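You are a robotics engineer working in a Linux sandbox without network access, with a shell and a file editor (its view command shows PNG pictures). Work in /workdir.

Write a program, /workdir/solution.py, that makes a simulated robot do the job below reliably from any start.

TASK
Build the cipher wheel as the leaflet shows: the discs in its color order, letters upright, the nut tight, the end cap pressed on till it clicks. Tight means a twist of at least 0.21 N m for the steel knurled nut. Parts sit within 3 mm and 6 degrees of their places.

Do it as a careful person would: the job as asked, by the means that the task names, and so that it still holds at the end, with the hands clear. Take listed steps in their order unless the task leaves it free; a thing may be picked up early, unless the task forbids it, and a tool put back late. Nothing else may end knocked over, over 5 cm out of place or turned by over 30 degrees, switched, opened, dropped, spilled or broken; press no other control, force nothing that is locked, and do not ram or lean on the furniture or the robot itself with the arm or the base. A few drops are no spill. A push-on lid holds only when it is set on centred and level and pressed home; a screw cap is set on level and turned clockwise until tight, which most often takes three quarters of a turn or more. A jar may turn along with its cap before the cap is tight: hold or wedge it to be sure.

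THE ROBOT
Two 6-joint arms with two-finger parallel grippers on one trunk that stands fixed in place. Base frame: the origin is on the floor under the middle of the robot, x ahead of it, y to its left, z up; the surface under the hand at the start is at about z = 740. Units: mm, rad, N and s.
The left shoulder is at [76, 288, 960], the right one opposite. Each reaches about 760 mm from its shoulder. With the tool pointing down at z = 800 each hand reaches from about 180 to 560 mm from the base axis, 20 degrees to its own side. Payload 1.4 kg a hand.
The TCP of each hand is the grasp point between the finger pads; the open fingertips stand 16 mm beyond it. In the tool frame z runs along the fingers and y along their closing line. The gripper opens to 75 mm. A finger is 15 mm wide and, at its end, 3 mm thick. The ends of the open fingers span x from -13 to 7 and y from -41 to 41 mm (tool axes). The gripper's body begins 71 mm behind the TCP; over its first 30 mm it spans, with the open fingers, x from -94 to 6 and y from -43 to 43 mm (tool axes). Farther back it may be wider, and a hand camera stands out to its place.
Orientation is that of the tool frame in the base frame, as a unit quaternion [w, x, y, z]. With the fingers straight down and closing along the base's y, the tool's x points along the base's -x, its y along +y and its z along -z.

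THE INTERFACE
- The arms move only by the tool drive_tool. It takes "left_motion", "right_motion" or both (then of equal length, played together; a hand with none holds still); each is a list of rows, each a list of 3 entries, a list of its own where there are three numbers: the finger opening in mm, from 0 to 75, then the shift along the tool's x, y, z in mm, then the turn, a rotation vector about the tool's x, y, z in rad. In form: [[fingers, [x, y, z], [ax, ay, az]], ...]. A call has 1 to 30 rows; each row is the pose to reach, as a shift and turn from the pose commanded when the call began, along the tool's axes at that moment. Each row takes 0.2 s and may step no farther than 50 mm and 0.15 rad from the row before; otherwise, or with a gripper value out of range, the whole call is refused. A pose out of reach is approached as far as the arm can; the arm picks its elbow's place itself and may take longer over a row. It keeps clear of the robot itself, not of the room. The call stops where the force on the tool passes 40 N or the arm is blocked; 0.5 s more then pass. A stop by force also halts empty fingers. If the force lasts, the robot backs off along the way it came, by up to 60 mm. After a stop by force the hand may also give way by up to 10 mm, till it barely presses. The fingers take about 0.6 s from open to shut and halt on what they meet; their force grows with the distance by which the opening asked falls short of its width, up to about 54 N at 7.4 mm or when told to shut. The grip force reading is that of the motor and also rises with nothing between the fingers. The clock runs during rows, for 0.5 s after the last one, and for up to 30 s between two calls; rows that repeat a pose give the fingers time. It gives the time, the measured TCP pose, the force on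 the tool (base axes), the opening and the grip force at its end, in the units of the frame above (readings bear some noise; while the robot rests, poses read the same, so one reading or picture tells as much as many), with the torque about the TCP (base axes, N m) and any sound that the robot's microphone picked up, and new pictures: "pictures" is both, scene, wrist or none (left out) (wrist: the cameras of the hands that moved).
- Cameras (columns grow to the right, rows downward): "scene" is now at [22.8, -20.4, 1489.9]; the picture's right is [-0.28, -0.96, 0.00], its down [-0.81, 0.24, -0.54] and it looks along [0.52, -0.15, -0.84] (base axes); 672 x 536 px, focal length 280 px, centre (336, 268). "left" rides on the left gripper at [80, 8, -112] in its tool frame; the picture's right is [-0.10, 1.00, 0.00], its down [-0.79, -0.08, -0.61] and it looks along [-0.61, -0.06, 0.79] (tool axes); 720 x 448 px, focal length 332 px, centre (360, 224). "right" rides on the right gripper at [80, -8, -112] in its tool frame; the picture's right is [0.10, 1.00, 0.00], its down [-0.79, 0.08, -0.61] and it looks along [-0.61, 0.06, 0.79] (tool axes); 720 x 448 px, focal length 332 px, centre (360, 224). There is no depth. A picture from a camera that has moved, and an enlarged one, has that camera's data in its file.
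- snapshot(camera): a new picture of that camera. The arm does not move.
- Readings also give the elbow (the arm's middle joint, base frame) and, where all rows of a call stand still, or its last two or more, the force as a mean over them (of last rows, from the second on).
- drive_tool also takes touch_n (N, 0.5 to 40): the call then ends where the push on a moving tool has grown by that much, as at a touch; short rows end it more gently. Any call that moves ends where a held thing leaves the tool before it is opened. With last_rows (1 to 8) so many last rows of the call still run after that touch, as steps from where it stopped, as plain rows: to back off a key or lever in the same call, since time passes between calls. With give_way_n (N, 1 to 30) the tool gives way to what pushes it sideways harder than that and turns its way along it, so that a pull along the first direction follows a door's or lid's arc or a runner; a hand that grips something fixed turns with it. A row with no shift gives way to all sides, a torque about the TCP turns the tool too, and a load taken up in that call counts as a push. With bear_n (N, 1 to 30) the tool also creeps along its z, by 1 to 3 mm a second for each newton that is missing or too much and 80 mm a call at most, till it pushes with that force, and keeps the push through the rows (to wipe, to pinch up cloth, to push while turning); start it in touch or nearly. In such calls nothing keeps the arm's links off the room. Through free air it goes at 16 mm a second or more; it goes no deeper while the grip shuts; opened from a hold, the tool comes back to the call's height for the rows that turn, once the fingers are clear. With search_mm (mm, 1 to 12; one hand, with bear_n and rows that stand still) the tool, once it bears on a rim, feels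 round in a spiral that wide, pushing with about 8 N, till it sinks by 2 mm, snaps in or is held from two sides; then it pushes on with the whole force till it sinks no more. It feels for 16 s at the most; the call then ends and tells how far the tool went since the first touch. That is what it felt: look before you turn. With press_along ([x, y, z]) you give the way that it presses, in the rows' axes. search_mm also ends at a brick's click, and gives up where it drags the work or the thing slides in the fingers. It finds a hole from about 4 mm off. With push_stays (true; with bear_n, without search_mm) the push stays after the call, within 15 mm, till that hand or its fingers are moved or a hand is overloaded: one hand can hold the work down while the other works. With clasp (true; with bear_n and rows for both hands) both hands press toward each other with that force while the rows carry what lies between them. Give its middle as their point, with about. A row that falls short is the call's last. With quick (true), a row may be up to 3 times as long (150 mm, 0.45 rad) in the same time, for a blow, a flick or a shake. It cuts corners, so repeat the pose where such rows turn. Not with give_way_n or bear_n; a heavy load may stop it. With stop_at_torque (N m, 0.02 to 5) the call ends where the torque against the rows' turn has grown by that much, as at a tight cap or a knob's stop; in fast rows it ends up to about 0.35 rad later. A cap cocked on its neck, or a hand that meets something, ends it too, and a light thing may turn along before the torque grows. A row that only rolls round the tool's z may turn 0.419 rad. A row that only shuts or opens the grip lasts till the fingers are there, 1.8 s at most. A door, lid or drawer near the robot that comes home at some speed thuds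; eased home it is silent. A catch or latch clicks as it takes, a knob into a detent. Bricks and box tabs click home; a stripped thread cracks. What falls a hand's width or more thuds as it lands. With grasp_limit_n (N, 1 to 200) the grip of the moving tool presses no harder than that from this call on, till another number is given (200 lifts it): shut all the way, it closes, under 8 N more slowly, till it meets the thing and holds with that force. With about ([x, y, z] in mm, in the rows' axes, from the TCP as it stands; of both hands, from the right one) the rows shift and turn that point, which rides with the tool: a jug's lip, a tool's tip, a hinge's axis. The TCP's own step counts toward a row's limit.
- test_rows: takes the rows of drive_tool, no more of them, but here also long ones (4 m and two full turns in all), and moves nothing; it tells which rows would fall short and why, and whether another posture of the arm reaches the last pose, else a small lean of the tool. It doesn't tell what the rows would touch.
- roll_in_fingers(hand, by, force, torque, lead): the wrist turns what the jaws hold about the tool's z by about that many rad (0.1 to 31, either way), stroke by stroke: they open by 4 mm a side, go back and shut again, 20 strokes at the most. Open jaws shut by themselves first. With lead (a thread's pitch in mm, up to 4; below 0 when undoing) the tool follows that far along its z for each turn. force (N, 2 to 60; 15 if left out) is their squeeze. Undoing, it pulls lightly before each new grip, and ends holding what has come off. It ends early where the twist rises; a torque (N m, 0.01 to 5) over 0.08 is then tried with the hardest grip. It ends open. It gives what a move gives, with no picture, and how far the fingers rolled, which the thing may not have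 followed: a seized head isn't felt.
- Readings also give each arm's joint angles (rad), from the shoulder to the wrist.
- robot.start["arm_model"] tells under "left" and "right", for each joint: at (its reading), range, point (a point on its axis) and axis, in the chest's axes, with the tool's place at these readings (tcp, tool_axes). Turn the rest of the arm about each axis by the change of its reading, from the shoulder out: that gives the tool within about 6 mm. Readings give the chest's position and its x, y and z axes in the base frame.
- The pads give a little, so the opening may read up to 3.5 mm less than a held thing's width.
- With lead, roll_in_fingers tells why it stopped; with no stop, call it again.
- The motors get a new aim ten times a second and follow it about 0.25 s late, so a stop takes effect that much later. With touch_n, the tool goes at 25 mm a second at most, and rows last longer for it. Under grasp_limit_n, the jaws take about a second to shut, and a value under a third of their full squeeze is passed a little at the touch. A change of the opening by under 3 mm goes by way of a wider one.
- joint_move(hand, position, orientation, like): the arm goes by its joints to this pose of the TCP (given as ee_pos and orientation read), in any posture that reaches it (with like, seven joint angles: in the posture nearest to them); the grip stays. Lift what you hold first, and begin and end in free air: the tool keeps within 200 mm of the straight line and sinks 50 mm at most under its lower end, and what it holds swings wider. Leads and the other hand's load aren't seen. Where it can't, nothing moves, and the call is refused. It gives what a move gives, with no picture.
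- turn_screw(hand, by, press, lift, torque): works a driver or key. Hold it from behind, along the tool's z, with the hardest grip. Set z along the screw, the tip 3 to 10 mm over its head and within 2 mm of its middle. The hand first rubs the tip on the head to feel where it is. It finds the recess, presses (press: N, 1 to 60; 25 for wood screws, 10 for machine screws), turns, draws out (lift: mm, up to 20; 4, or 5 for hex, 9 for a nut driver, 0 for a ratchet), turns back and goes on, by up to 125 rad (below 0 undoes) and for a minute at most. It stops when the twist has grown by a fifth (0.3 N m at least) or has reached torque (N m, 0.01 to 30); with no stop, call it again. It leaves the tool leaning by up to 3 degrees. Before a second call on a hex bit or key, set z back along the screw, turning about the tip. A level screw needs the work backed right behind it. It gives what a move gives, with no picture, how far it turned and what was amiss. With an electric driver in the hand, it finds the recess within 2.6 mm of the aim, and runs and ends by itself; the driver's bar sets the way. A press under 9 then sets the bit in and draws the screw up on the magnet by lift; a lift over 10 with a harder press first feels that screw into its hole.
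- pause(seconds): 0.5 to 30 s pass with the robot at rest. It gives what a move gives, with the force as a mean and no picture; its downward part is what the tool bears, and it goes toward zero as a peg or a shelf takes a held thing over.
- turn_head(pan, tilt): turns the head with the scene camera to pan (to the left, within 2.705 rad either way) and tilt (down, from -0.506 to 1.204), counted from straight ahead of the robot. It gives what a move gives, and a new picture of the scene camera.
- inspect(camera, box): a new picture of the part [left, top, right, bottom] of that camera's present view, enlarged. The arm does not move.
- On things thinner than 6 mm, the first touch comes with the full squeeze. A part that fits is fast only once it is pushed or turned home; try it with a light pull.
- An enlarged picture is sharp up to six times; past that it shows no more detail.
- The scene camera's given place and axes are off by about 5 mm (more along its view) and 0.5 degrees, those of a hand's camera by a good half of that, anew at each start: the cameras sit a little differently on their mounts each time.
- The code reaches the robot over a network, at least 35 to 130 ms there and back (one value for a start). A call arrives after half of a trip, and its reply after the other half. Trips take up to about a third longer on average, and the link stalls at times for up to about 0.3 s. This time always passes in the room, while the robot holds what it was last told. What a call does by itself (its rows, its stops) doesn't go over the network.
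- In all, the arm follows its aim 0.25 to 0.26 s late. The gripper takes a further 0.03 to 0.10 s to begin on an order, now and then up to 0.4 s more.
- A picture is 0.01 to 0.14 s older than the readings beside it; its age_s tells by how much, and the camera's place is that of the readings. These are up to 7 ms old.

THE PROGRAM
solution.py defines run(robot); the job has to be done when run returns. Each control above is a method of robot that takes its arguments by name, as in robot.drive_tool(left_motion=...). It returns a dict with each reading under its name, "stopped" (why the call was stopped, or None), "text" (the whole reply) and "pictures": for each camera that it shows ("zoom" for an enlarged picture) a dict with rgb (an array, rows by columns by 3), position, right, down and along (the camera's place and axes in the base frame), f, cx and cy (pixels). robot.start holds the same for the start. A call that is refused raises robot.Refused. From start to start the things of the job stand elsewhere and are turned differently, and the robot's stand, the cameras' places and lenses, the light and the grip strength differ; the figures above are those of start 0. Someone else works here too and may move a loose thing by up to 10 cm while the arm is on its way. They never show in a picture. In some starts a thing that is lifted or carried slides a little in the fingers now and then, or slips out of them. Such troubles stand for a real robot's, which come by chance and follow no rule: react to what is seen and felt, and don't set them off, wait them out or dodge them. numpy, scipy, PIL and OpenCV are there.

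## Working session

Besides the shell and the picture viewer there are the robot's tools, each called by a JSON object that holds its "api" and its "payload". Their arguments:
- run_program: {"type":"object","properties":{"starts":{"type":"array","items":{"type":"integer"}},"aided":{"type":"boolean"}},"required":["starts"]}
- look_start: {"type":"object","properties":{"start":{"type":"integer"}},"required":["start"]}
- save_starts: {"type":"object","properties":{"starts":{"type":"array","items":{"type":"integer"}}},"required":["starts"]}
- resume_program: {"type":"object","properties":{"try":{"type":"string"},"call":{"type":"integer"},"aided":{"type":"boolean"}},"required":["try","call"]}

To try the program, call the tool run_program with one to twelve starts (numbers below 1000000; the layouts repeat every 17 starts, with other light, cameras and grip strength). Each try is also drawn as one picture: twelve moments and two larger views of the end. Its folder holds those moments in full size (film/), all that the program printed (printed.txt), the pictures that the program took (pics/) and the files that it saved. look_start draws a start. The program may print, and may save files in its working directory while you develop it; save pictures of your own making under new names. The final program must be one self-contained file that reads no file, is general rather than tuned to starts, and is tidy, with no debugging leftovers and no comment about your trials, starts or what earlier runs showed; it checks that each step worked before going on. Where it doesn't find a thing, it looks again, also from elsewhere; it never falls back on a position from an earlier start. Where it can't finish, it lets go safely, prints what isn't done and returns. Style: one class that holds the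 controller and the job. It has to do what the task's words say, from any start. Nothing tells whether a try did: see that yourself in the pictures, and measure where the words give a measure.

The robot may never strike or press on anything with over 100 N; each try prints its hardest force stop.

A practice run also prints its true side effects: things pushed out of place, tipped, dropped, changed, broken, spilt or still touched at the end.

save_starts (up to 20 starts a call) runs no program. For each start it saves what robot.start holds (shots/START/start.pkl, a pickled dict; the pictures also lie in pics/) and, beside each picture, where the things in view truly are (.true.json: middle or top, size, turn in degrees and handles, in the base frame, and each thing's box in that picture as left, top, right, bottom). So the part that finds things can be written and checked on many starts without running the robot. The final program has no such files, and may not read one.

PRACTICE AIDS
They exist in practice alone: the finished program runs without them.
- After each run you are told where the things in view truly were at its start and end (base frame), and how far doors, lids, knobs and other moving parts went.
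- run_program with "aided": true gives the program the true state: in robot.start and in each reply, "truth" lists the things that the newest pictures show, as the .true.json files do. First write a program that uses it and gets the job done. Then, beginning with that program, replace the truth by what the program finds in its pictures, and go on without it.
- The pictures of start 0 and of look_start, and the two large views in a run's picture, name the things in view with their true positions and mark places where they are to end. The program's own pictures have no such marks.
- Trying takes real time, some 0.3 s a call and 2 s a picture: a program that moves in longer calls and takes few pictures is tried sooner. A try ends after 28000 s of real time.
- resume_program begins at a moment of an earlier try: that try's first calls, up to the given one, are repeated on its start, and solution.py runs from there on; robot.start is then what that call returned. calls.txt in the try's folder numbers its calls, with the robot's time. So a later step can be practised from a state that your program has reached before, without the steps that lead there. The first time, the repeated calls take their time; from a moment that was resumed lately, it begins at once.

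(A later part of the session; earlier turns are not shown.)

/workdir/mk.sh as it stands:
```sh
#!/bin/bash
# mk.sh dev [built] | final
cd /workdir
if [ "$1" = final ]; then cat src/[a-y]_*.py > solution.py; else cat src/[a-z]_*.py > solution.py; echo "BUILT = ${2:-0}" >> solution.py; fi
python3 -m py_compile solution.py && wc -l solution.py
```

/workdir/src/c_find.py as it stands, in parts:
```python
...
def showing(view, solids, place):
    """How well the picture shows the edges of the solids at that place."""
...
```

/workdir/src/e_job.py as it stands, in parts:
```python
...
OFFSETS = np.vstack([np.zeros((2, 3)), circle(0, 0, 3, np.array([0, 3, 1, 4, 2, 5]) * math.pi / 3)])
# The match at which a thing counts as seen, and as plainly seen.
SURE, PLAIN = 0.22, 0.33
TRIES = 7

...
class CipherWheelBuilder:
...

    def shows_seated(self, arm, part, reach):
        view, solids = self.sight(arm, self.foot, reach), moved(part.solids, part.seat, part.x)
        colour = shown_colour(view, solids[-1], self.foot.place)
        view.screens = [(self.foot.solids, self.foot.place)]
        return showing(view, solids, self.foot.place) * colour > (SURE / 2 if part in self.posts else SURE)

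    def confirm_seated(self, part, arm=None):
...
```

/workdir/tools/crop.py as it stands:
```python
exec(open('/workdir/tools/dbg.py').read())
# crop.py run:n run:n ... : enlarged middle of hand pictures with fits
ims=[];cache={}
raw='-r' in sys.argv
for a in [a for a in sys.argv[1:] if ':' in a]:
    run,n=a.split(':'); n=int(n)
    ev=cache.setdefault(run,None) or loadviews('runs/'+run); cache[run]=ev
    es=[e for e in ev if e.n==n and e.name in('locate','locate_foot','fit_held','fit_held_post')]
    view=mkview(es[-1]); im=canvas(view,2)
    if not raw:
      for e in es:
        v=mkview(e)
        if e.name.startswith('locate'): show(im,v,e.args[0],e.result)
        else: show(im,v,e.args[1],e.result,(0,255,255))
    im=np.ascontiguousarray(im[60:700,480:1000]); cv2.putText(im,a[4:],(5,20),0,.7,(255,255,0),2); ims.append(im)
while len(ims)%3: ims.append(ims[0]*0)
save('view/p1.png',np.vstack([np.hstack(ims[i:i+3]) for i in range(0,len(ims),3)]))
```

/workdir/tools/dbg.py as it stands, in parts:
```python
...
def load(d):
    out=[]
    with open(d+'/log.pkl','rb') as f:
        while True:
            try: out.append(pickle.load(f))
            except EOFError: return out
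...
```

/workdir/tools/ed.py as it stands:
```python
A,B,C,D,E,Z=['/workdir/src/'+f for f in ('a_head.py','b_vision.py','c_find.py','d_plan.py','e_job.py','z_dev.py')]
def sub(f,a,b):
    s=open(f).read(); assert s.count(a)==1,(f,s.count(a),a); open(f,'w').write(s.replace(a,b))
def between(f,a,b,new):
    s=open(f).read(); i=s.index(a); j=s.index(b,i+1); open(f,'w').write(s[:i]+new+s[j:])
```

View /workdir/view/p1.png

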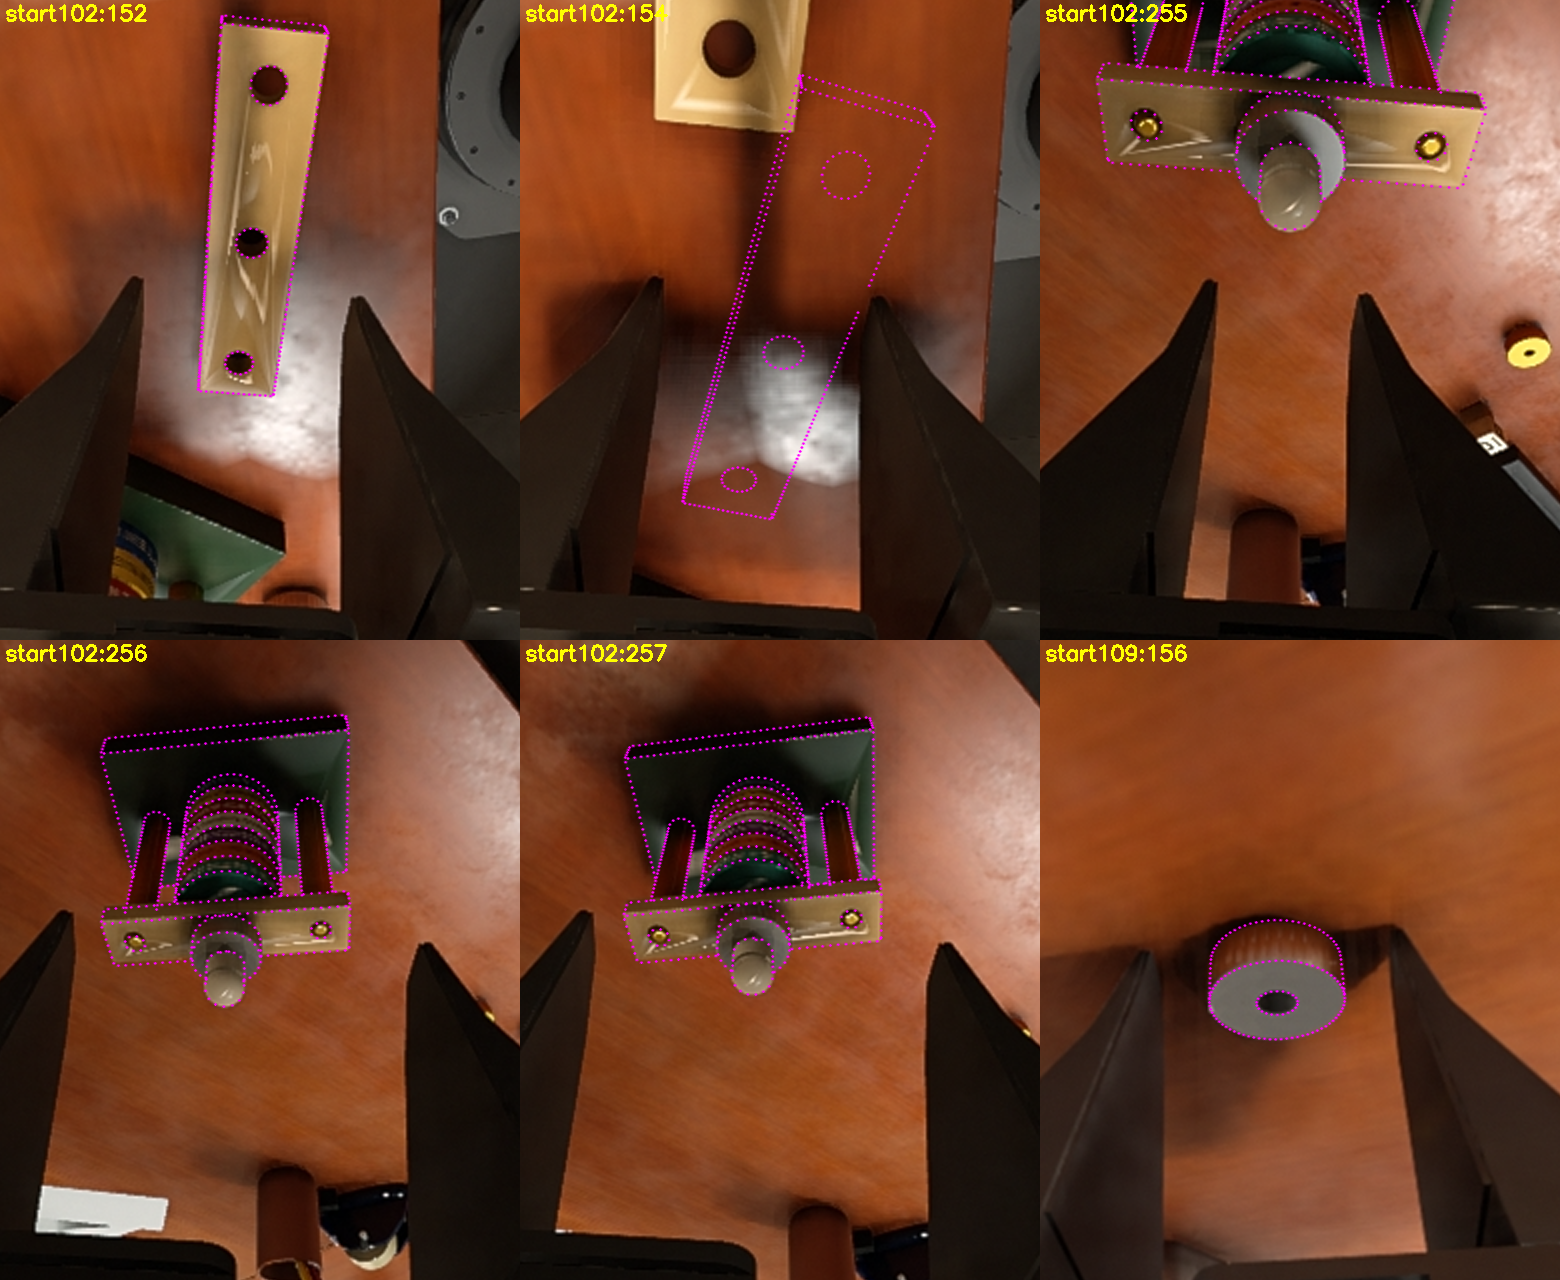

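```bash
cd /workdir && cat tools/seatbench3.py; ls -d runs/*/views | wc -l; ls -d runs/*/views | cut -d/ -f2 | tr '\n' ' '
```

```text
exec(open('tools/dbg.py').read())
rows=pickle.load(open('dev/seat.pkl','rb'))
COLOURS['gold']=(46,9,0.45,1.0,0.15,1.0)
res=[];cache={}
for r in rows:
    if r['kind']!='post': continue
    key=(r['dir'],r['n'])
    if key not in cache: cache={key:mkview(SimpleNamespace(v=r['v'],dir=r['dir']))}
    view=cache[key];s=[Solid(*x) for x in r['solids']];f=[Solid(*x) for x in r['foot']];place=r['place']
    view.screens=[]
    t=s[-1]._replace(colour='gold')
    hsv=np.median(pixels_at(view.hsv,project(view,to_world(place,face_points(t)))),0)
    res.append((r['true'],r['show'],shown_colour(view,t,place),*hsv))
a=np.array(res,float);P=[0,5,25,50,75,95,100]
for t in(1,0):
    b=a[a[:,0]==t]
    for k,n in enumerate('show col hue sat val'.split()): print(t,n,np.percentile(b[:,k+1],P))
    print(t,'prod',np.percentile(b[:,1]*b[:,2],P))
76
014_start22 014_start31 014_start34 014_start35 016_start22 016_start24 016_start34 016_start35 018_start36 018_start37 018_start38 018_start40 018_start42 018_start43 018_start44 018_start52 021_start36 021_start40 021_start43 021_start45 021_start46 021_start47 021_start48 021_start52 022_start39 022_start41 022_start46 022_start48 022_start49 022_start50 022_start51 022_start54 023_start2004 023_start2007 023_start2010 023_start2011 024_start55 024_start56 024_start57 024_start59 024_start63 024_start67 024_start69 024_start70 025_start3000 025_start3001 025_start3002 025_start3003 025_start3004 025_start3005 026_start3000 026_start3001 026_start3002 026_start3003 026_start3004 026_start3005 028_start3000 028_start3005 029_start3000 029_start3004 030_start3000 030_start3001 030_start3003 030_start3004 030_start3005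 030_start3006 031_start3004 031_start3006 032_start102 032_start103 032_start104 032_start105 032_start106 032_start107 032_start108 032_start109 
```

```bash
cd /workdir && cat tools/seatbench.py; cat tools/seatbench2.py; ls -la dev
```

```text
exec(open('tools/dbg.py').read())
import os, collections
rows=[]
def kind(s):
    if s[0].size==(24,): return 'disc'
    return {'brass':'post','maple':'bridge','steel':'nut','white':'cap'}[s[0].colour]
KEY=dict(post='brass post',bridge='bridge',nut='knurled',cap='end cap')
def seated(truth,solids,place):
    k=kind(solids); key=KEY.get(k,solids[0].colour+' cipher')
    f=[t for t in truth if 'foot' in t['name']]
    if not f: return None
    mid=to_world(place,[solids[0].x,0,(min(s.low for s in solids)+max(s.high for s in solids))/2])
    mid[:2]+=np.array(f[0]['centre'][:2])-place.origin[:2]
    return any(np.linalg.norm(np.subtract(t['centre'],mid))<9 for t in truth if key in t['name'])
for d in sorted(glob.glob('runs/018_*')+glob.glob('runs/02*')):
    if not os.path.exists(d+'/views.pkl'): continue
    try: ev=loadviews(d)
    except Exception as e: continue
    cnt=collections.Counter(e.n for e in ev if e.name=='showing')
    for e in ev:
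        if e.name!='showing' or cnt[e.n]>1: continue
        solids,place=e.args[:2]
        if solids[0].colour is None: continue
        view=mkview(e)
        if not view.screens: continue
        foot=view.screens[0][0]
        nd=next((round((x.high-x.low)/12) for x in foot if x.size==(24,)),0)
        posts=sorted({x.x for x in foot if x.colour=='brass'}); bridge=any(x.colour=='maple' for x in foot)
        nut=any(x.size==(14.4,) for x in foot); k=kind(solids)
        cands=[(solids,foot)]
        discs=list(DISC_ORDER[:nd])
        if k=='disc' and nd<7: cands.append((moved([DISC._replace(colour=DISC_ORDER[nd])],PLATE_TOP+12*nd),foot_solids(list(DISC_ORDER[:nd+1]))))
        if k=='disc' and nd==7 or k=='post' and len(posts)==1:
            for x in {-40.,40.}-set(posts): cands.append((moved(POST,POST_SEAT,x),foot_solids(discs,posts+[x])))
        if k=='post' and len(posts)==2: cands.append((moved([BRIDGE],BRIDGE_SEAT),foot_solids(discs,posts,True)))
        if k=='bridge': cands.append((moved([NUT],THREAD_TOP),foot_solids(discs,posts,True,THREAD_TOP)))
        if k=='nut': cands.append((moved([CAP],CAP_SEAT),foot_solids(discs,posts,True,THREAD_TOP,True)))
        for s,f in cands:
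            view.screens=[(f,place)]
            rows.append(dict(dir=d,n=e.n,v=e.v,solids=plain_s if (plain_s:=[tuple(x) for x in s]) else None,foot=[tuple(x) for x in f],place=place,kind=kind(s),true=seated(e.truth,s,place),show=showing(view,s,place),col=shown_colour(view,s[0],place)))
pickle.dump(rows,open('dev/seat.pkl','wb'))
for k in ('disc','post','bridge','nut','cap'):
    for t in (True,False):
        r=[x for x in rows if x['kind']==k and x['true']==t]
        if r: print(k,t,len(r),'show',np.percentile([x['show'] for x in r],[0,5,50,95,100]),'col',np.percentile([x['col'] for x in r],[0,5,50,95,100]),'prod',np.percentile([x['col']*x['show'] for x in r],[0,5,50,95,100]))
exec(open('tools/dbg.py').read())
rows=pickle.load(open('dev/seat.pkl','rb'))
for r in rows:
    if r['kind']=='disc' and not r['true'] and r['show']*r['col']>0.05: print(r['dir'],r['n'],r['solids'][0][3],round(r['show'],2),round(r['col'],2))
res=[];cache={}
for r in rows:
    if r['kind'] not in('post','cap'): continue
    key=(r['dir'],r['n'])
    if key not in cache: cache={key:mkview(SimpleNamespace(v=r['v'],dir=r['dir']))}
    view=cache[key];s=[Solid(*x) for x in r['solids']];f=[Solid(*x) for x in r['foot']];place=r['place']
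    rest=[x for x in f if not any(abs(x.low-y.low)<1e-6 and x.x==y.x and x.size==y.size for y in s)]
    view.screens=[(rest,place)]
    col=shown_colour(view,s[0],place)
    base=to_world(place,[s[0].x,0,POST_SEAT])
    best=-1
    for lean in grid(spread(.02,.01),spread(.02,.01),[0]):
        R=turned(lean);best=max(best,showing(view,s,frame(base+R@(place.origin-base),axes=R@place.axes)))
    view.screens=[(f,place)]
    res.append((r['kind'],r['true'],r['show'],best,col,r['dir'],r['n']))
pickle.dump(res,open('dev/seat2.pkl','wb'))
for k in('post','cap'):
  for t in(True,False):
    a=np.array([x[2:5] for x in res if x[0]==k and x[1]==t]);P=[0,5,50,95,100]
    print(k,t,len(a),'show',np.percentile(a[:,0],P),'best',np.percentile(a[:,1],P),'col',np.percentile(a[:,2],P),'\n   show*col',np.percentile(a[:,0]*a[:,2],P),'best*col',np.percentile(a[:,1]*a[:,2],P))
total 182192
drwxr-xr-x  2 agent agent     4096 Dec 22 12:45 .
drwxr-xr-x 20 agent agent     4096 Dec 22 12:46 ..
-rw-r--r--  1 agent agent     3693 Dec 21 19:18 base.py
-rw-r--r--  1 agent agent     8288 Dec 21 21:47 body.npy
-rw-r--r--  1 agent agent    55404 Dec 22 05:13 body2.pkl
-rw-r--r--  1 agent agent   503369 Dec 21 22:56 colours.pkl
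-rw-r--r--  1 agent agent     1059 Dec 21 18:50 e1.py
-rw-r--r--  1 agent agent     1114 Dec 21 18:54 e2.py
-rw-r--r--  1 agent agent      701 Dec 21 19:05 e3.py
-rw-r--r--  1 agent agent     1406 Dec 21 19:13 e4.py
-rw-r--r--  1 agent agent     1362 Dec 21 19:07 e4lib.py
-rw-r--r--  1 agent agent     1181 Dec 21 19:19 e5.py
-rw-r--r--  1 agent agent     1659 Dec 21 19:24 e6.py
-rw-r--r--  1 agent agent     2005 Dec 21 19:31 e7.py
-rw-r--r--  1 agent agent      435 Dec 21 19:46 e8.py
-rw-r--r--  1 agent agent  9947862 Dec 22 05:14 lying.pkl
-rw-r--r--  1 agent agent 14921027 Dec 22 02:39 res_bands-p.pkl
-rw-r--r--  1 agent agent 10965680 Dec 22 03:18 res_base-near.pkl
-rw-r--r--  1 agent agent 14921027 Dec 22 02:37 res_base-p.pkl
-rw-r--r--  1 agent agent 16379967 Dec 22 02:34 res_base.pkl
-rw-r--r--  1 agent agent 15521840 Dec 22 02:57 res_col-2-p.pkl
-rw-r--r--  1 agent agent 15428751 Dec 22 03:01 res_col-3-p.pkl
-rw-r--r--  1 agent agent 15428751 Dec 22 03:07 res_col-4-p.pkl
-rw-r--r--  1 agent agent 15428751 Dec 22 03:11 res_col-5-p.pkl
-rw-r--r--  1 agent agent 15242564 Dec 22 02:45 res_col-p.pkl
-rw-r--r--  1 agent agent 10965680 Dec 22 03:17 res_new-near.pkl
-rw-r--r--  1 agent agent 14928190 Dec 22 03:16 res_new-p.pkl
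-rw-r--r--  1 agent agent 15798567 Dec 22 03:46 seat.pkl
-rw-r--r--  1 agent agent    18165 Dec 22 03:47 seat2.pkl
-rw-r--r--  1 agent agent      461 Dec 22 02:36 var_bands.py
-rw-r--r--  1 agent agent     3986 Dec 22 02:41 var_col.py
-rw-r--r--  1 agent agent     4227 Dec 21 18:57 vis0.py
```

```bash
cd /workdir && sed -i "s#glob.glob('runs/02\*')#glob.glob('runs/0[2-9]*')#; s#col=shown_colour(view,s\[0\],place)))#col=0)); view.screens=[]; rows[-1]['col']=shown_colour(view,s[-1],place); rows[-1]['hsv']=np.median(pixels_at(view.hsv,project(view,to_world(place,face_points(s[-1])))),0)#" tools/seatbench.py && time python3 tools/seatbench.py && python3 - <<'EOF'
exec(open('tools/dbg.py').read())
rows=pickle.load(open('dev/seat.pkl','rb'))
for k in ('cap','nut','bridge'):
  for t in (True,False):
    a=np.array([r['hsv'] for r in rows if r['kind']==k and r['true']==t])
    print(k,t,len(a)); print(np.percentile(a,[0,5,25,50,75,95,100],axis=0).T)
for r in rows:
    if r['true'] and r['show']*r['col']<(0.15 if r['kind']=='post' else 0.3): print('low',r['dir'],r['n'],r['kind'],r['solids'][-1][3],round(r['show'],2),round(r['col'],2),r['hsv'])
    if r['true']==False and r['show']*r['col']>(0.06 if r['kind']=='post' else 0.12): print('HIGH',r['dir'],r['n'],r['kind'],r['solids'][-1][3],round(r['show'],2),round(r['col'],2),r['hsv'])
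EOF
```

```text
Traceback (most recent call last):
  File "/workdir/tools/seatbench.py", line 40, in <module>
    rows.append(dict(dir=d,n=e.n,v=e.v,solids=plain_s if (plain_s:=[tuple(x) for x in s]) else None,foot=[tuple(x) for x in f],place=place,kind=kind(s),true=seated(e.truth,s,place),show=showing(view,s,place),col=0)); view.screens=[]; rows[-1]['col']=shown_colour(view,s[-1],place); rows[-1]['hsv']=np.median(pixels_at(view.hsv,project(view,to_world(place,face_points(s[-1])))),0)
                                                                                                                                                                                                                                                          ~~~~~~~~~~~~^^^^^^^^^^^^^^^^^^
  File "/workdir/src/b_vision.py", line 248, in shown_colour
    scores = {colour: colour_match(hsv, colour).mean() for colour in rivals}
                      ~~~~~~~~~~~~^^^^^^^^^^^^^
  File "/workdir/src/b_vision.py", line 199, in colour_match
    hue, tolerance, least, most, darkest, brightest = COLOURS[colour]
                                                      ~~~~~~~^^^^^^^^
KeyError: None

real	0m1.219s
user	0m1.284s
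sys	0m0.154s
```

```bash
cd /workdir && sed -i "s#shown_colour(view,s\[-1\],place)#shown_colour(view,s[-1]._replace(colour=s[-1].colour or 'gold'),place)#" tools/seatbench.py && time python3 tools/seatbench.py && python3 - <<'EOF'
exec(open('tools/dbg.py').read())
rows=pickle.load(open('dev/seat.pkl','rb'))
for k in ('cap','nut','bridge'):
  for t in (True,False):
    a=np.array([r['hsv'] for r in rows if r['kind']==k and r['true']==t])
    print(k,t,len(a)); print(np.percentile(a,[0,5,25,50,75,95,100],axis=0).T)
for r in rows:
    if r['true'] and r['show']*r['col']<(0.15 if r['kind']=='post' else 0.3): print('low',r['dir'],r['n'],r['kind'],r['solids'][-1][3],round(r['show'],2),round(r['col'],2),r['hsv'])
    if r['true']==False and r['show']*r['col']>(0.06 if r['kind']=='post' else 0.12): print('HIGH',r['dir'],r['n'],r['kind'],r['solids'][-1][3],round(r['show'],2),round(r['col'],2),r['hsv'])
EOF
```

```text
disc True 246 show [0.43 0.58 0.7  0.79 0.81] col [0.58 0.72 0.92 1.   1.  ] prod [0.31 0.46 0.64 0.77 0.81]
disc False 255 show [-0.14 -0.05  0.35  0.53  0.76] col [-0.5 -0.5 -0.5  0.3  1. ] prod [-0.38 -0.26 -0.17 -0.01  0.55]
post True 79 show [0.26 0.32 0.53 0.63 0.67] col [0.08 0.78 1.   1.   1.  ] prod [0.05 0.25 0.51 0.63 0.67]
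post False 288 show [-0.25 -0.15 -0.01  0.13  0.23] col [0.   0.   0.   0.   0.92] prod [-0.08  0.   -0.    0.    0.02]
bridge True 32 show [0.61 0.62 0.69 0.75 0.78] col [0.65 0.98 1.   1.   1.  ] prod [0.44 0.61 0.69 0.75 0.78]
bridge False 53 show [-0.14 -0.11 -0.    0.09  0.15] col [0.   0.   0.   0.07 0.1 ] prod [-0.01 -0.    0.    0.    0.01]
nut True 31 show [0.43 0.48 0.55 0.63 0.69] col [0.91 0.98 1.   1.   1.  ] prod [0.43 0.46 0.55 0.63 0.69]
nut False 34 show [-0.12 -0.07 -0.03  0.12  0.17] col [0.   0.   0.06 0.62 0.74] prod [-0.05 -0.02  0.    0.04  0.04]
cap True 32 show [0.39 0.4  0.61 0.71 0.78] col [0.19 0.23 1.   1.   1.  ] prod [0.11 0.13 0.61 0.71 0.78]
cap False 31 show [-0.05 -0.05  0.13  0.26  0.28] col [0.07 0.32 0.83 1.   1.  ] prod [-0.04 -0.04  0.08  0.19  0.24]
cap True 32
[[32.67 33.88 35.   41.76 52.55 64.46 74.55]
 [ 0.04  0.05  0.08  0.12  0.19  0.38  0.39]
 [ 0.42  0.44  0.52  0.73  0.83  0.93  0.96]]
cap False 31
[[ 27.57  30.51  37.81  45.46  60.89 165.79 181.43]
 [  0.02   0.02   0.06   0.1    0.15   0.21   0.25]
 [  0.29   0.3    0.34   0.4    0.44   0.52   0.93]]
nut True 31
[[ 31.83  34.38  41.13  47.26  63.67 151.05 165.98]
 [  0.02   0.04   0.06   0.11   0.17   0.24   0.28]
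 [  0.22   0.25   0.29   0.36   0.4    0.47   0.96]]
nut False 34
[[20.18 29.48 35.86 37.33 40.57 42.07 45.05]
 [ 0.26  0.3   0.38  0.42  0.47  0.69  0.79]
 [ 0.34  0.37  0.51  0.57  0.68  0.73  0.87]]
bridge True 32
[[34.21 34.94 36.3  38.01 39.95 42.91 45.66]
 [ 0.32  0.33  0.38  0.41  0.45  0.5   0.58]
 [ 0.48  0.5   0.59  0.63  0.73  0.82  0.83]]
bridge False 53
[[ 16.35  17.57  20.67  23.64  31.32 110.91 165.23]
 [  0.37   0.41   0.54   0.68   0.73   0.79   0.83]
 [  0.2    0.24   0.3    0.37   0.45   0.58   0.63]]
HIGH runs/018_start36 86 disc yellow 0.55 1.0 [44.48  0.85  0.58]
HIGH runs/018_start36 97 disc red 0.52 1.0 [4.46 0.8  0.47]
HIGH runs/018_start36 112 disc white 0.53 1.0 [32.97  0.13  0.82]
HIGH runs/021_start45 231 cap white 0.15 0.89 [166.89   0.02   0.93]
HIGH runs/022_start39 156 cap white 0.17 1.0 [46.29  0.11  0.42]
HIGH runs/022_start51 212 cap white 0.22 0.64 [35.83  0.13  0.36]
HIGH runs/024_start59 183 cap white 0.28 0.85 [152.28   0.03   0.42]
low runs/026_start3000 112 post gold 0.63 0.08 [50.32  0.1   0.99]
HIGH runs/026_start3001 142 cap white 0.23 0.74 [39.54  0.25  0.35]
low runs/032_start102 255 cap white 0.56 0.19 [34.94  0.38  0.42]
low runs/032_start102 256 cap white 0.47 0.33 [34.59  0.35  0.51]
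low runs/032_start102 257 cap white 0.49 0.25 [35.15  0.36  0.5 ]
low runs/032_start102 264 cap white 0.56 0.29 [34.61  0.37  0.49]
low runs/032_start102 265 cap white 0.42 0.34 [35.2   0.35  0.44]
low runs/032_start102 277 cap white 0.4 0.34 [35.    0.35  0.44]
low runs/032_start102 278 cap white 0.6 0.21 [34.63  0.39  0.46]
HIGH runs/032_start103 141 cap white 0.21 1.0 [52.48  0.05  0.4 ]
HIGH runs/032_start105 170 cap white 0.14 1.0 [63.44  0.06  0.48]
HIGH runs/032_start107 154 cap white 0.18 0.89 [38.77  0.14  0.42]
HIGH runs/032_start108 166 cap white 0.2 0.89 [50.62  0.06  0.41]
real	0m21.773s
user	0m22.013s
sys	0m0.688s
```

```bash
cd /workdir && grep -n -B1 -A1 'showing\|!!' runs/030_start3001/log.txt | cut -c1-170 | tail -40
```

```text
1766:279 826.0     showing 0.18 0.0s
1767:279 826.0     showing 0.06 0.0s
1768:279 826.0     showing -0.13 0.0s
1769:279 826.0     showing 0.43 0.0s
1770:279 826.0     showing 0.49 0.0s
1771:279 826.0     showing 0.49 0.0s
1772:279 826.0     showing 0.49 0.0s
1773:279 826.0     showing 0.39 0.0s
1774:279 826.0     showing 0.32 0.0s
1775:279 826.0     showing 0.29 0.0s
1776:279 826.0     showing 0.16 0.0s
1777:279 826.0     showing -0.07 0.0s
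1778:279 826.0     showing 0.37 0.0s
1779:279 826.0     showing 0.40 0.0s
1780:279 826.0     showing 0.48 0.0s
1781:279 826.0     showing 0.49 0.0s
1782:279 826.0     showing 0.44 0.0s
1783:279 826.0     showing 0.34 0.0s
1784:279 826.0     showing 0.25 0.0s
1785:279 826.0     showing 0.31 0.0s
1786:279 826.0     showing 0.30 0.0s
1787:279 826.0     showing 0.33 0.0s
1788:279 826.0     showing 0.37 0.0s
1789:279 826.0     showing 0.39 0.0s
1790:279 826.0     showing 0.24 0.0s
1791:279 826.0     showing 0.23 0.0s
1792:279 826.0     showing 0.21 0.0s
1793-279 826.0     locate_fallen_post m 0.54 from [373.4 -19.4 808.6] to [376.1  -9.5 809. ] axis [-13.4   8.7  98.7] true [([448.0, 0.0, 800.0], 180, -49.0), ([387.0, -1
--
1798-282 838.1      drive l 2  [365.6 -10.9 858.2] gap 0.2 F [-1.2, 1.4, -0.2] M [0.0, -0.01, -0.01]  
1799:282 838.1 !! grasp the fingers have not closed on the second post
1800-282 838.1 == back_off
--
1828-289 861.6     locate_foot m 0.08 e 0.12 q 0.21 d [5.1 0.8 1. ] yaw -1.0 lean [0.1 0.5] 1.2s
1829:289 861.6     showing -0.07 0.0s
1830-289 861.6  - look_at
--
1832-290 868.5     locate_foot m 0.34 e 0.46 q 0.59 d [-1.   0.8  2.8] yaw 0.5 lean [-0.3  0.1] 1.6s
1833:290 868.5     showing 0.23 0.0s
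1834-291 874.1      drive r 13  [ 156.5 -439.1  950. ] gap 75.0 F [-1.4, 0.9, -1.3] M [-0.01, 0.0, 0.03]  
```

```bash
cd /workdir && python3 tools/crop.py 030_start3001:290 030_start3001:289 026_start3000:112 && sed -n 1793p runs/030_start3001/log.txt
```

```text
Traceback (most recent call last):
  File "/workdir/tools/crop.py", line 7, in <module>
    ev=cache.setdefault(run,None) or loadviews('runs/'+run); cache[run]=ev
                                     ~~~~~~~~~^^^^^^^^^^^^^
  File "<string>", line 27, in loadviews
FileNotFoundError: [Errno 2] No such file or directory: 'runs/030_start3001/views.pkl'
```

View /workdir/view/p1.png

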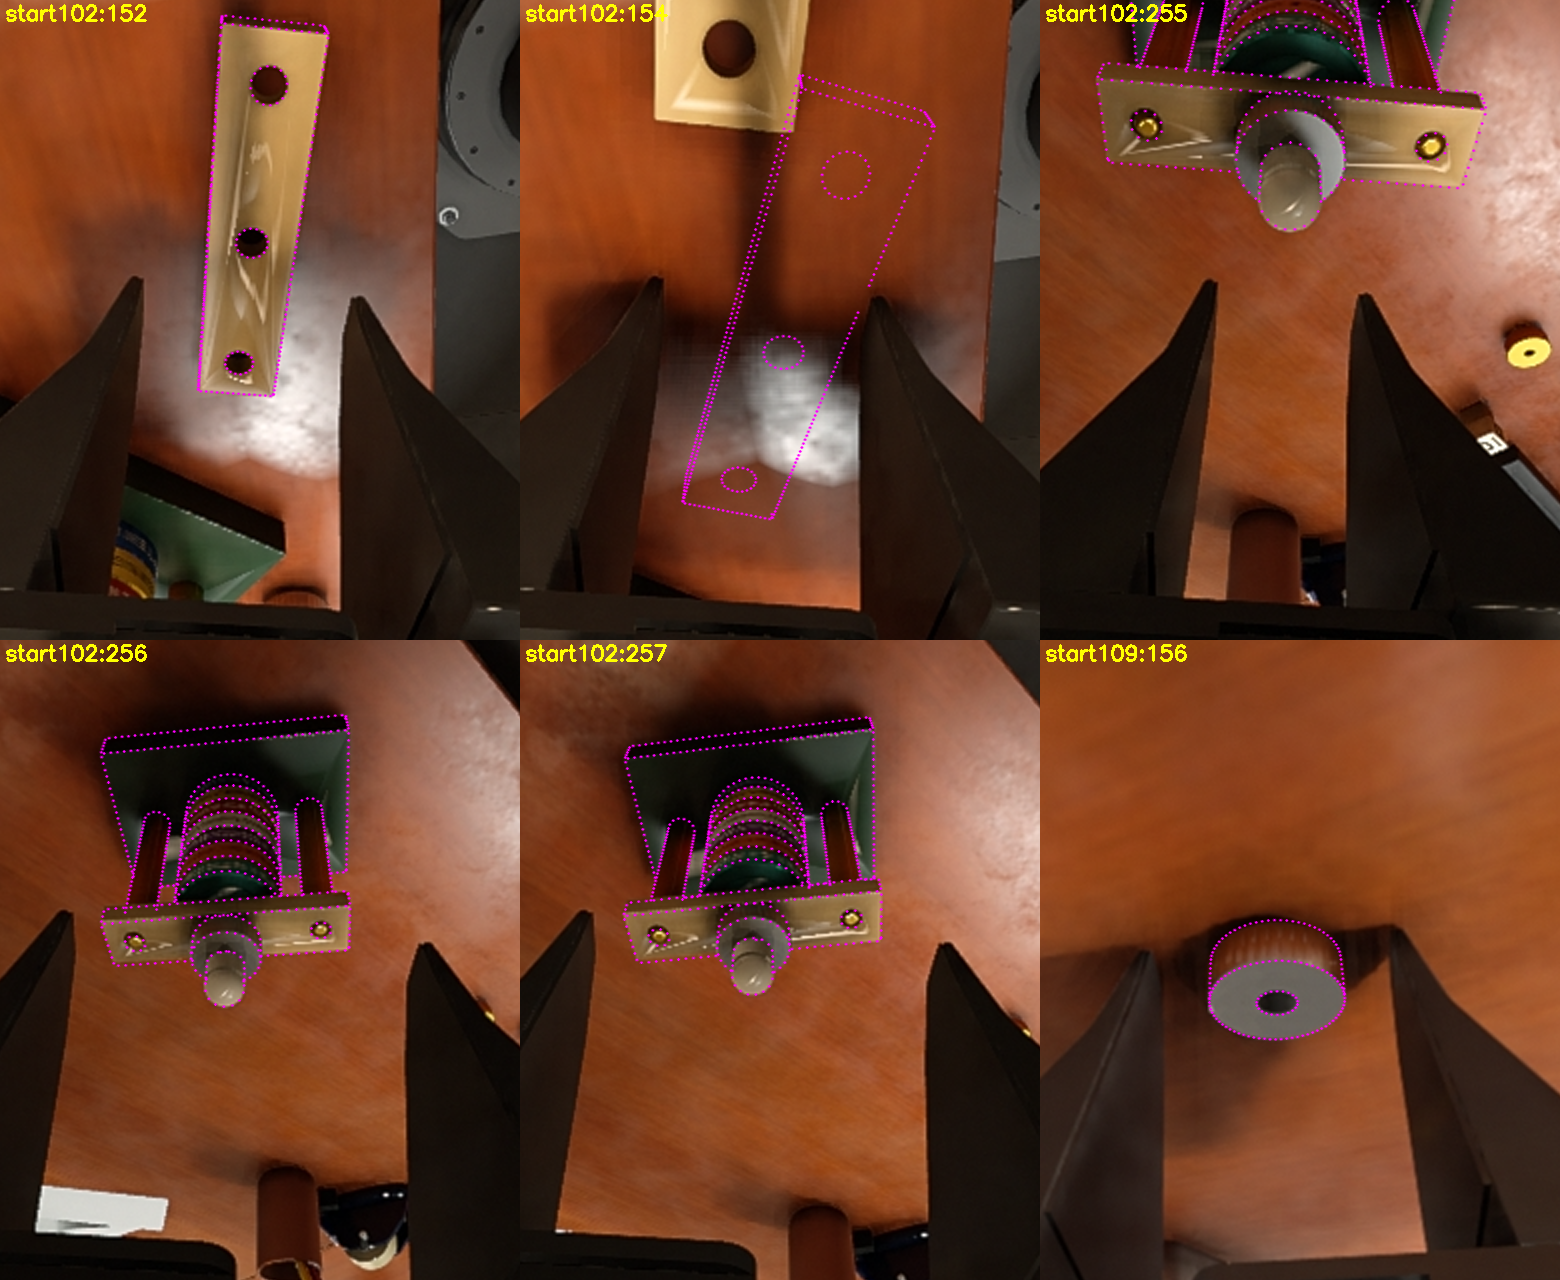

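```bash
cd /workdir && python3 - <<'EOF'
exec(open('tools/ed.py').read())
sub(E, """    def shows_seated(self, arm, part, reach):
""", """    def shows_seated(self, arm, part, reach):
        \"\"\"Discs have to be told apart by colour; for the other parts, the outline counts most.\"\"\"
""")
sub(E, """        return showing(view, solids, self.foot.place) * colour > (SURE / 2 if part in self.posts else SURE)
""", """        return showing(view, solids, self.foot.place) * (colour if part in self.discs else 0.7 + 0.3 * colour) > SEATED
""")
sub(E, """# The match at which a thing counts as seen, and as plainly seen.
SURE, PLAIN = 0.22, 0.33
""", """# The match at which a thing counts as seen, as seen in its place on the foot, and as plainly seen.
SURE, SEATED, PLAIN = 0.22, 0.25, 0.33
""")
EOF
./mk.sh dev; python3 tools/nutjolt.py 2>&1 | tail -12; for r in runs/032_*; do echo $r $(grep -c ' - line_up' $r/log.txt) $(grep -c 'depth error' $r/log.txt) $(grep 'END' $r/log.txt); done
```

```text
1972 solution.py
022_start41 159 off [-1.  0.] tilt 0 z1 867.0 dfoot [0. 0. 0.] 0.0 dpost [0, 0] br 848.0 0.0 M [0.03, 0.0, 0.01] F [-1.5, 1.9, -1.2] 7 stopped  ['row 7']
022_start48 167 off [-1.  2.] tilt 0 z1 867.0 dfoot [0. 0. 0.] 0.0 dpost [0, 0] br 848.0 0.0 M [-0.03, -0.08, 0.03] F [-2.8, 1.8, -4.7] 7 stopped  ['row 7']
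022_start49 179 off [0. 1.] tilt 1 z1 867.0 dfoot [0. 0. 0.] 0.0 dpost [2, 3] br 848.0 0.0 M [0.11, -0.12, -0.03] F [-0.8, -1.0, -1.3] 7 stopped  ['row 7']
022_start51 209 off [-1.  0.] tilt 1 z1 867.0 dfoot [0. 0. 0.] 0.0 dpost [0, 0] br 848.0 0.0 M [-0.02, -0.07, 0.02] F [-1.8, -2.2, -1.2] 7 stopped  ['row 7']
022_start54 196 off [-1.  0.] tilt 1 z1 867.0 dfoot [0. 0. 1.] 0.0 dpost [3, -12] br 848.0 -1.0 M [0.36, -0.08, 0.0] F [-0.5, -0.4, 0.6] 7  []
024_start59 180 off [ 0. -1.] tilt 1 z1 867.0 dfoot [1. 0. 0.] 0.0 dpost [0, 0] br 848.0 0.0 M [0.26, 0.27, -0.04] F [1.1, -0.6, 0.0] 7 stopped  ['row 7']
024_start63 184 off [-1.  0.] tilt 1 z1 867.0 dfoot [0. 0. 0.] 0.0 dpost [0, -1] br 848.0 1.0 M [-0.12, -0.11, 0.03] F [-1.2, 1.7, -0.6] 7 stopped  ['row 7']
024_start67 156 off [-2.  1.] tilt 1 z1 867.0 dfoot [1. 0. 0.] 0.0 dpost [9, -20] br 854.0 16.0 M [-0.29, 0.17, -0.07] F [0.1, 1.3, -2.7] 7 stopped  ['row 7']
024_start69 139 off [-1.  1.] tilt 0 z1 867.0 dfoot [0. 0. 0.] 0.0 dpost [-1, 0] br 848.0 0.0 M [0.01, -0.03, 0.01] F [-1.7, 1.5, -0.6] 7 stopped  ['row 7']
026_start3000 162 off [0. 1.] tilt 0 z1 874.0 dfoot [0. 0. 0.] 0.0 dpost [0, 0] br 848.0 0.0 M [0.03, 0.04, 0.0] F [2.2, -1.3, -0.1] 5  []
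026_start3001 139 off [2. 1.] tilt 1 z1 877.0 dfoot [0. 0. 0.] 0.0 dpost [0, 0] br 848.0 0.0 M [0.02, 0.0, 0.03] F [0.1, -0.2, 0.3] 4  []
026_start3002 114 off [0. 0.] tilt 1 z1 873.0 dfoot [0. 0. 0.] 0.0 dpost [0, 0] br 848.0 0.0 M [0.01, 0.02, 0.0] F [-1.1, 0.0, -0.2] 5  []
runs/032_start102 12 0 349 1035.5 END cpu 342
runs/032_start103 12 0 210 615.9 END cpu 178
runs/032_start104 13 1 239 684.9 END cpu 192
runs/032_start105 12 0 308 804.4 END cpu 227
runs/032_start106 12 0 212 601.3 END cpu 186
runs/032_start107 12 0 221 631.9 END cpu 191
runs/032_start108 13 1 237 723.7 END cpu 190
runs/032_start109 13 1 244 736.3 END cpu 204
```

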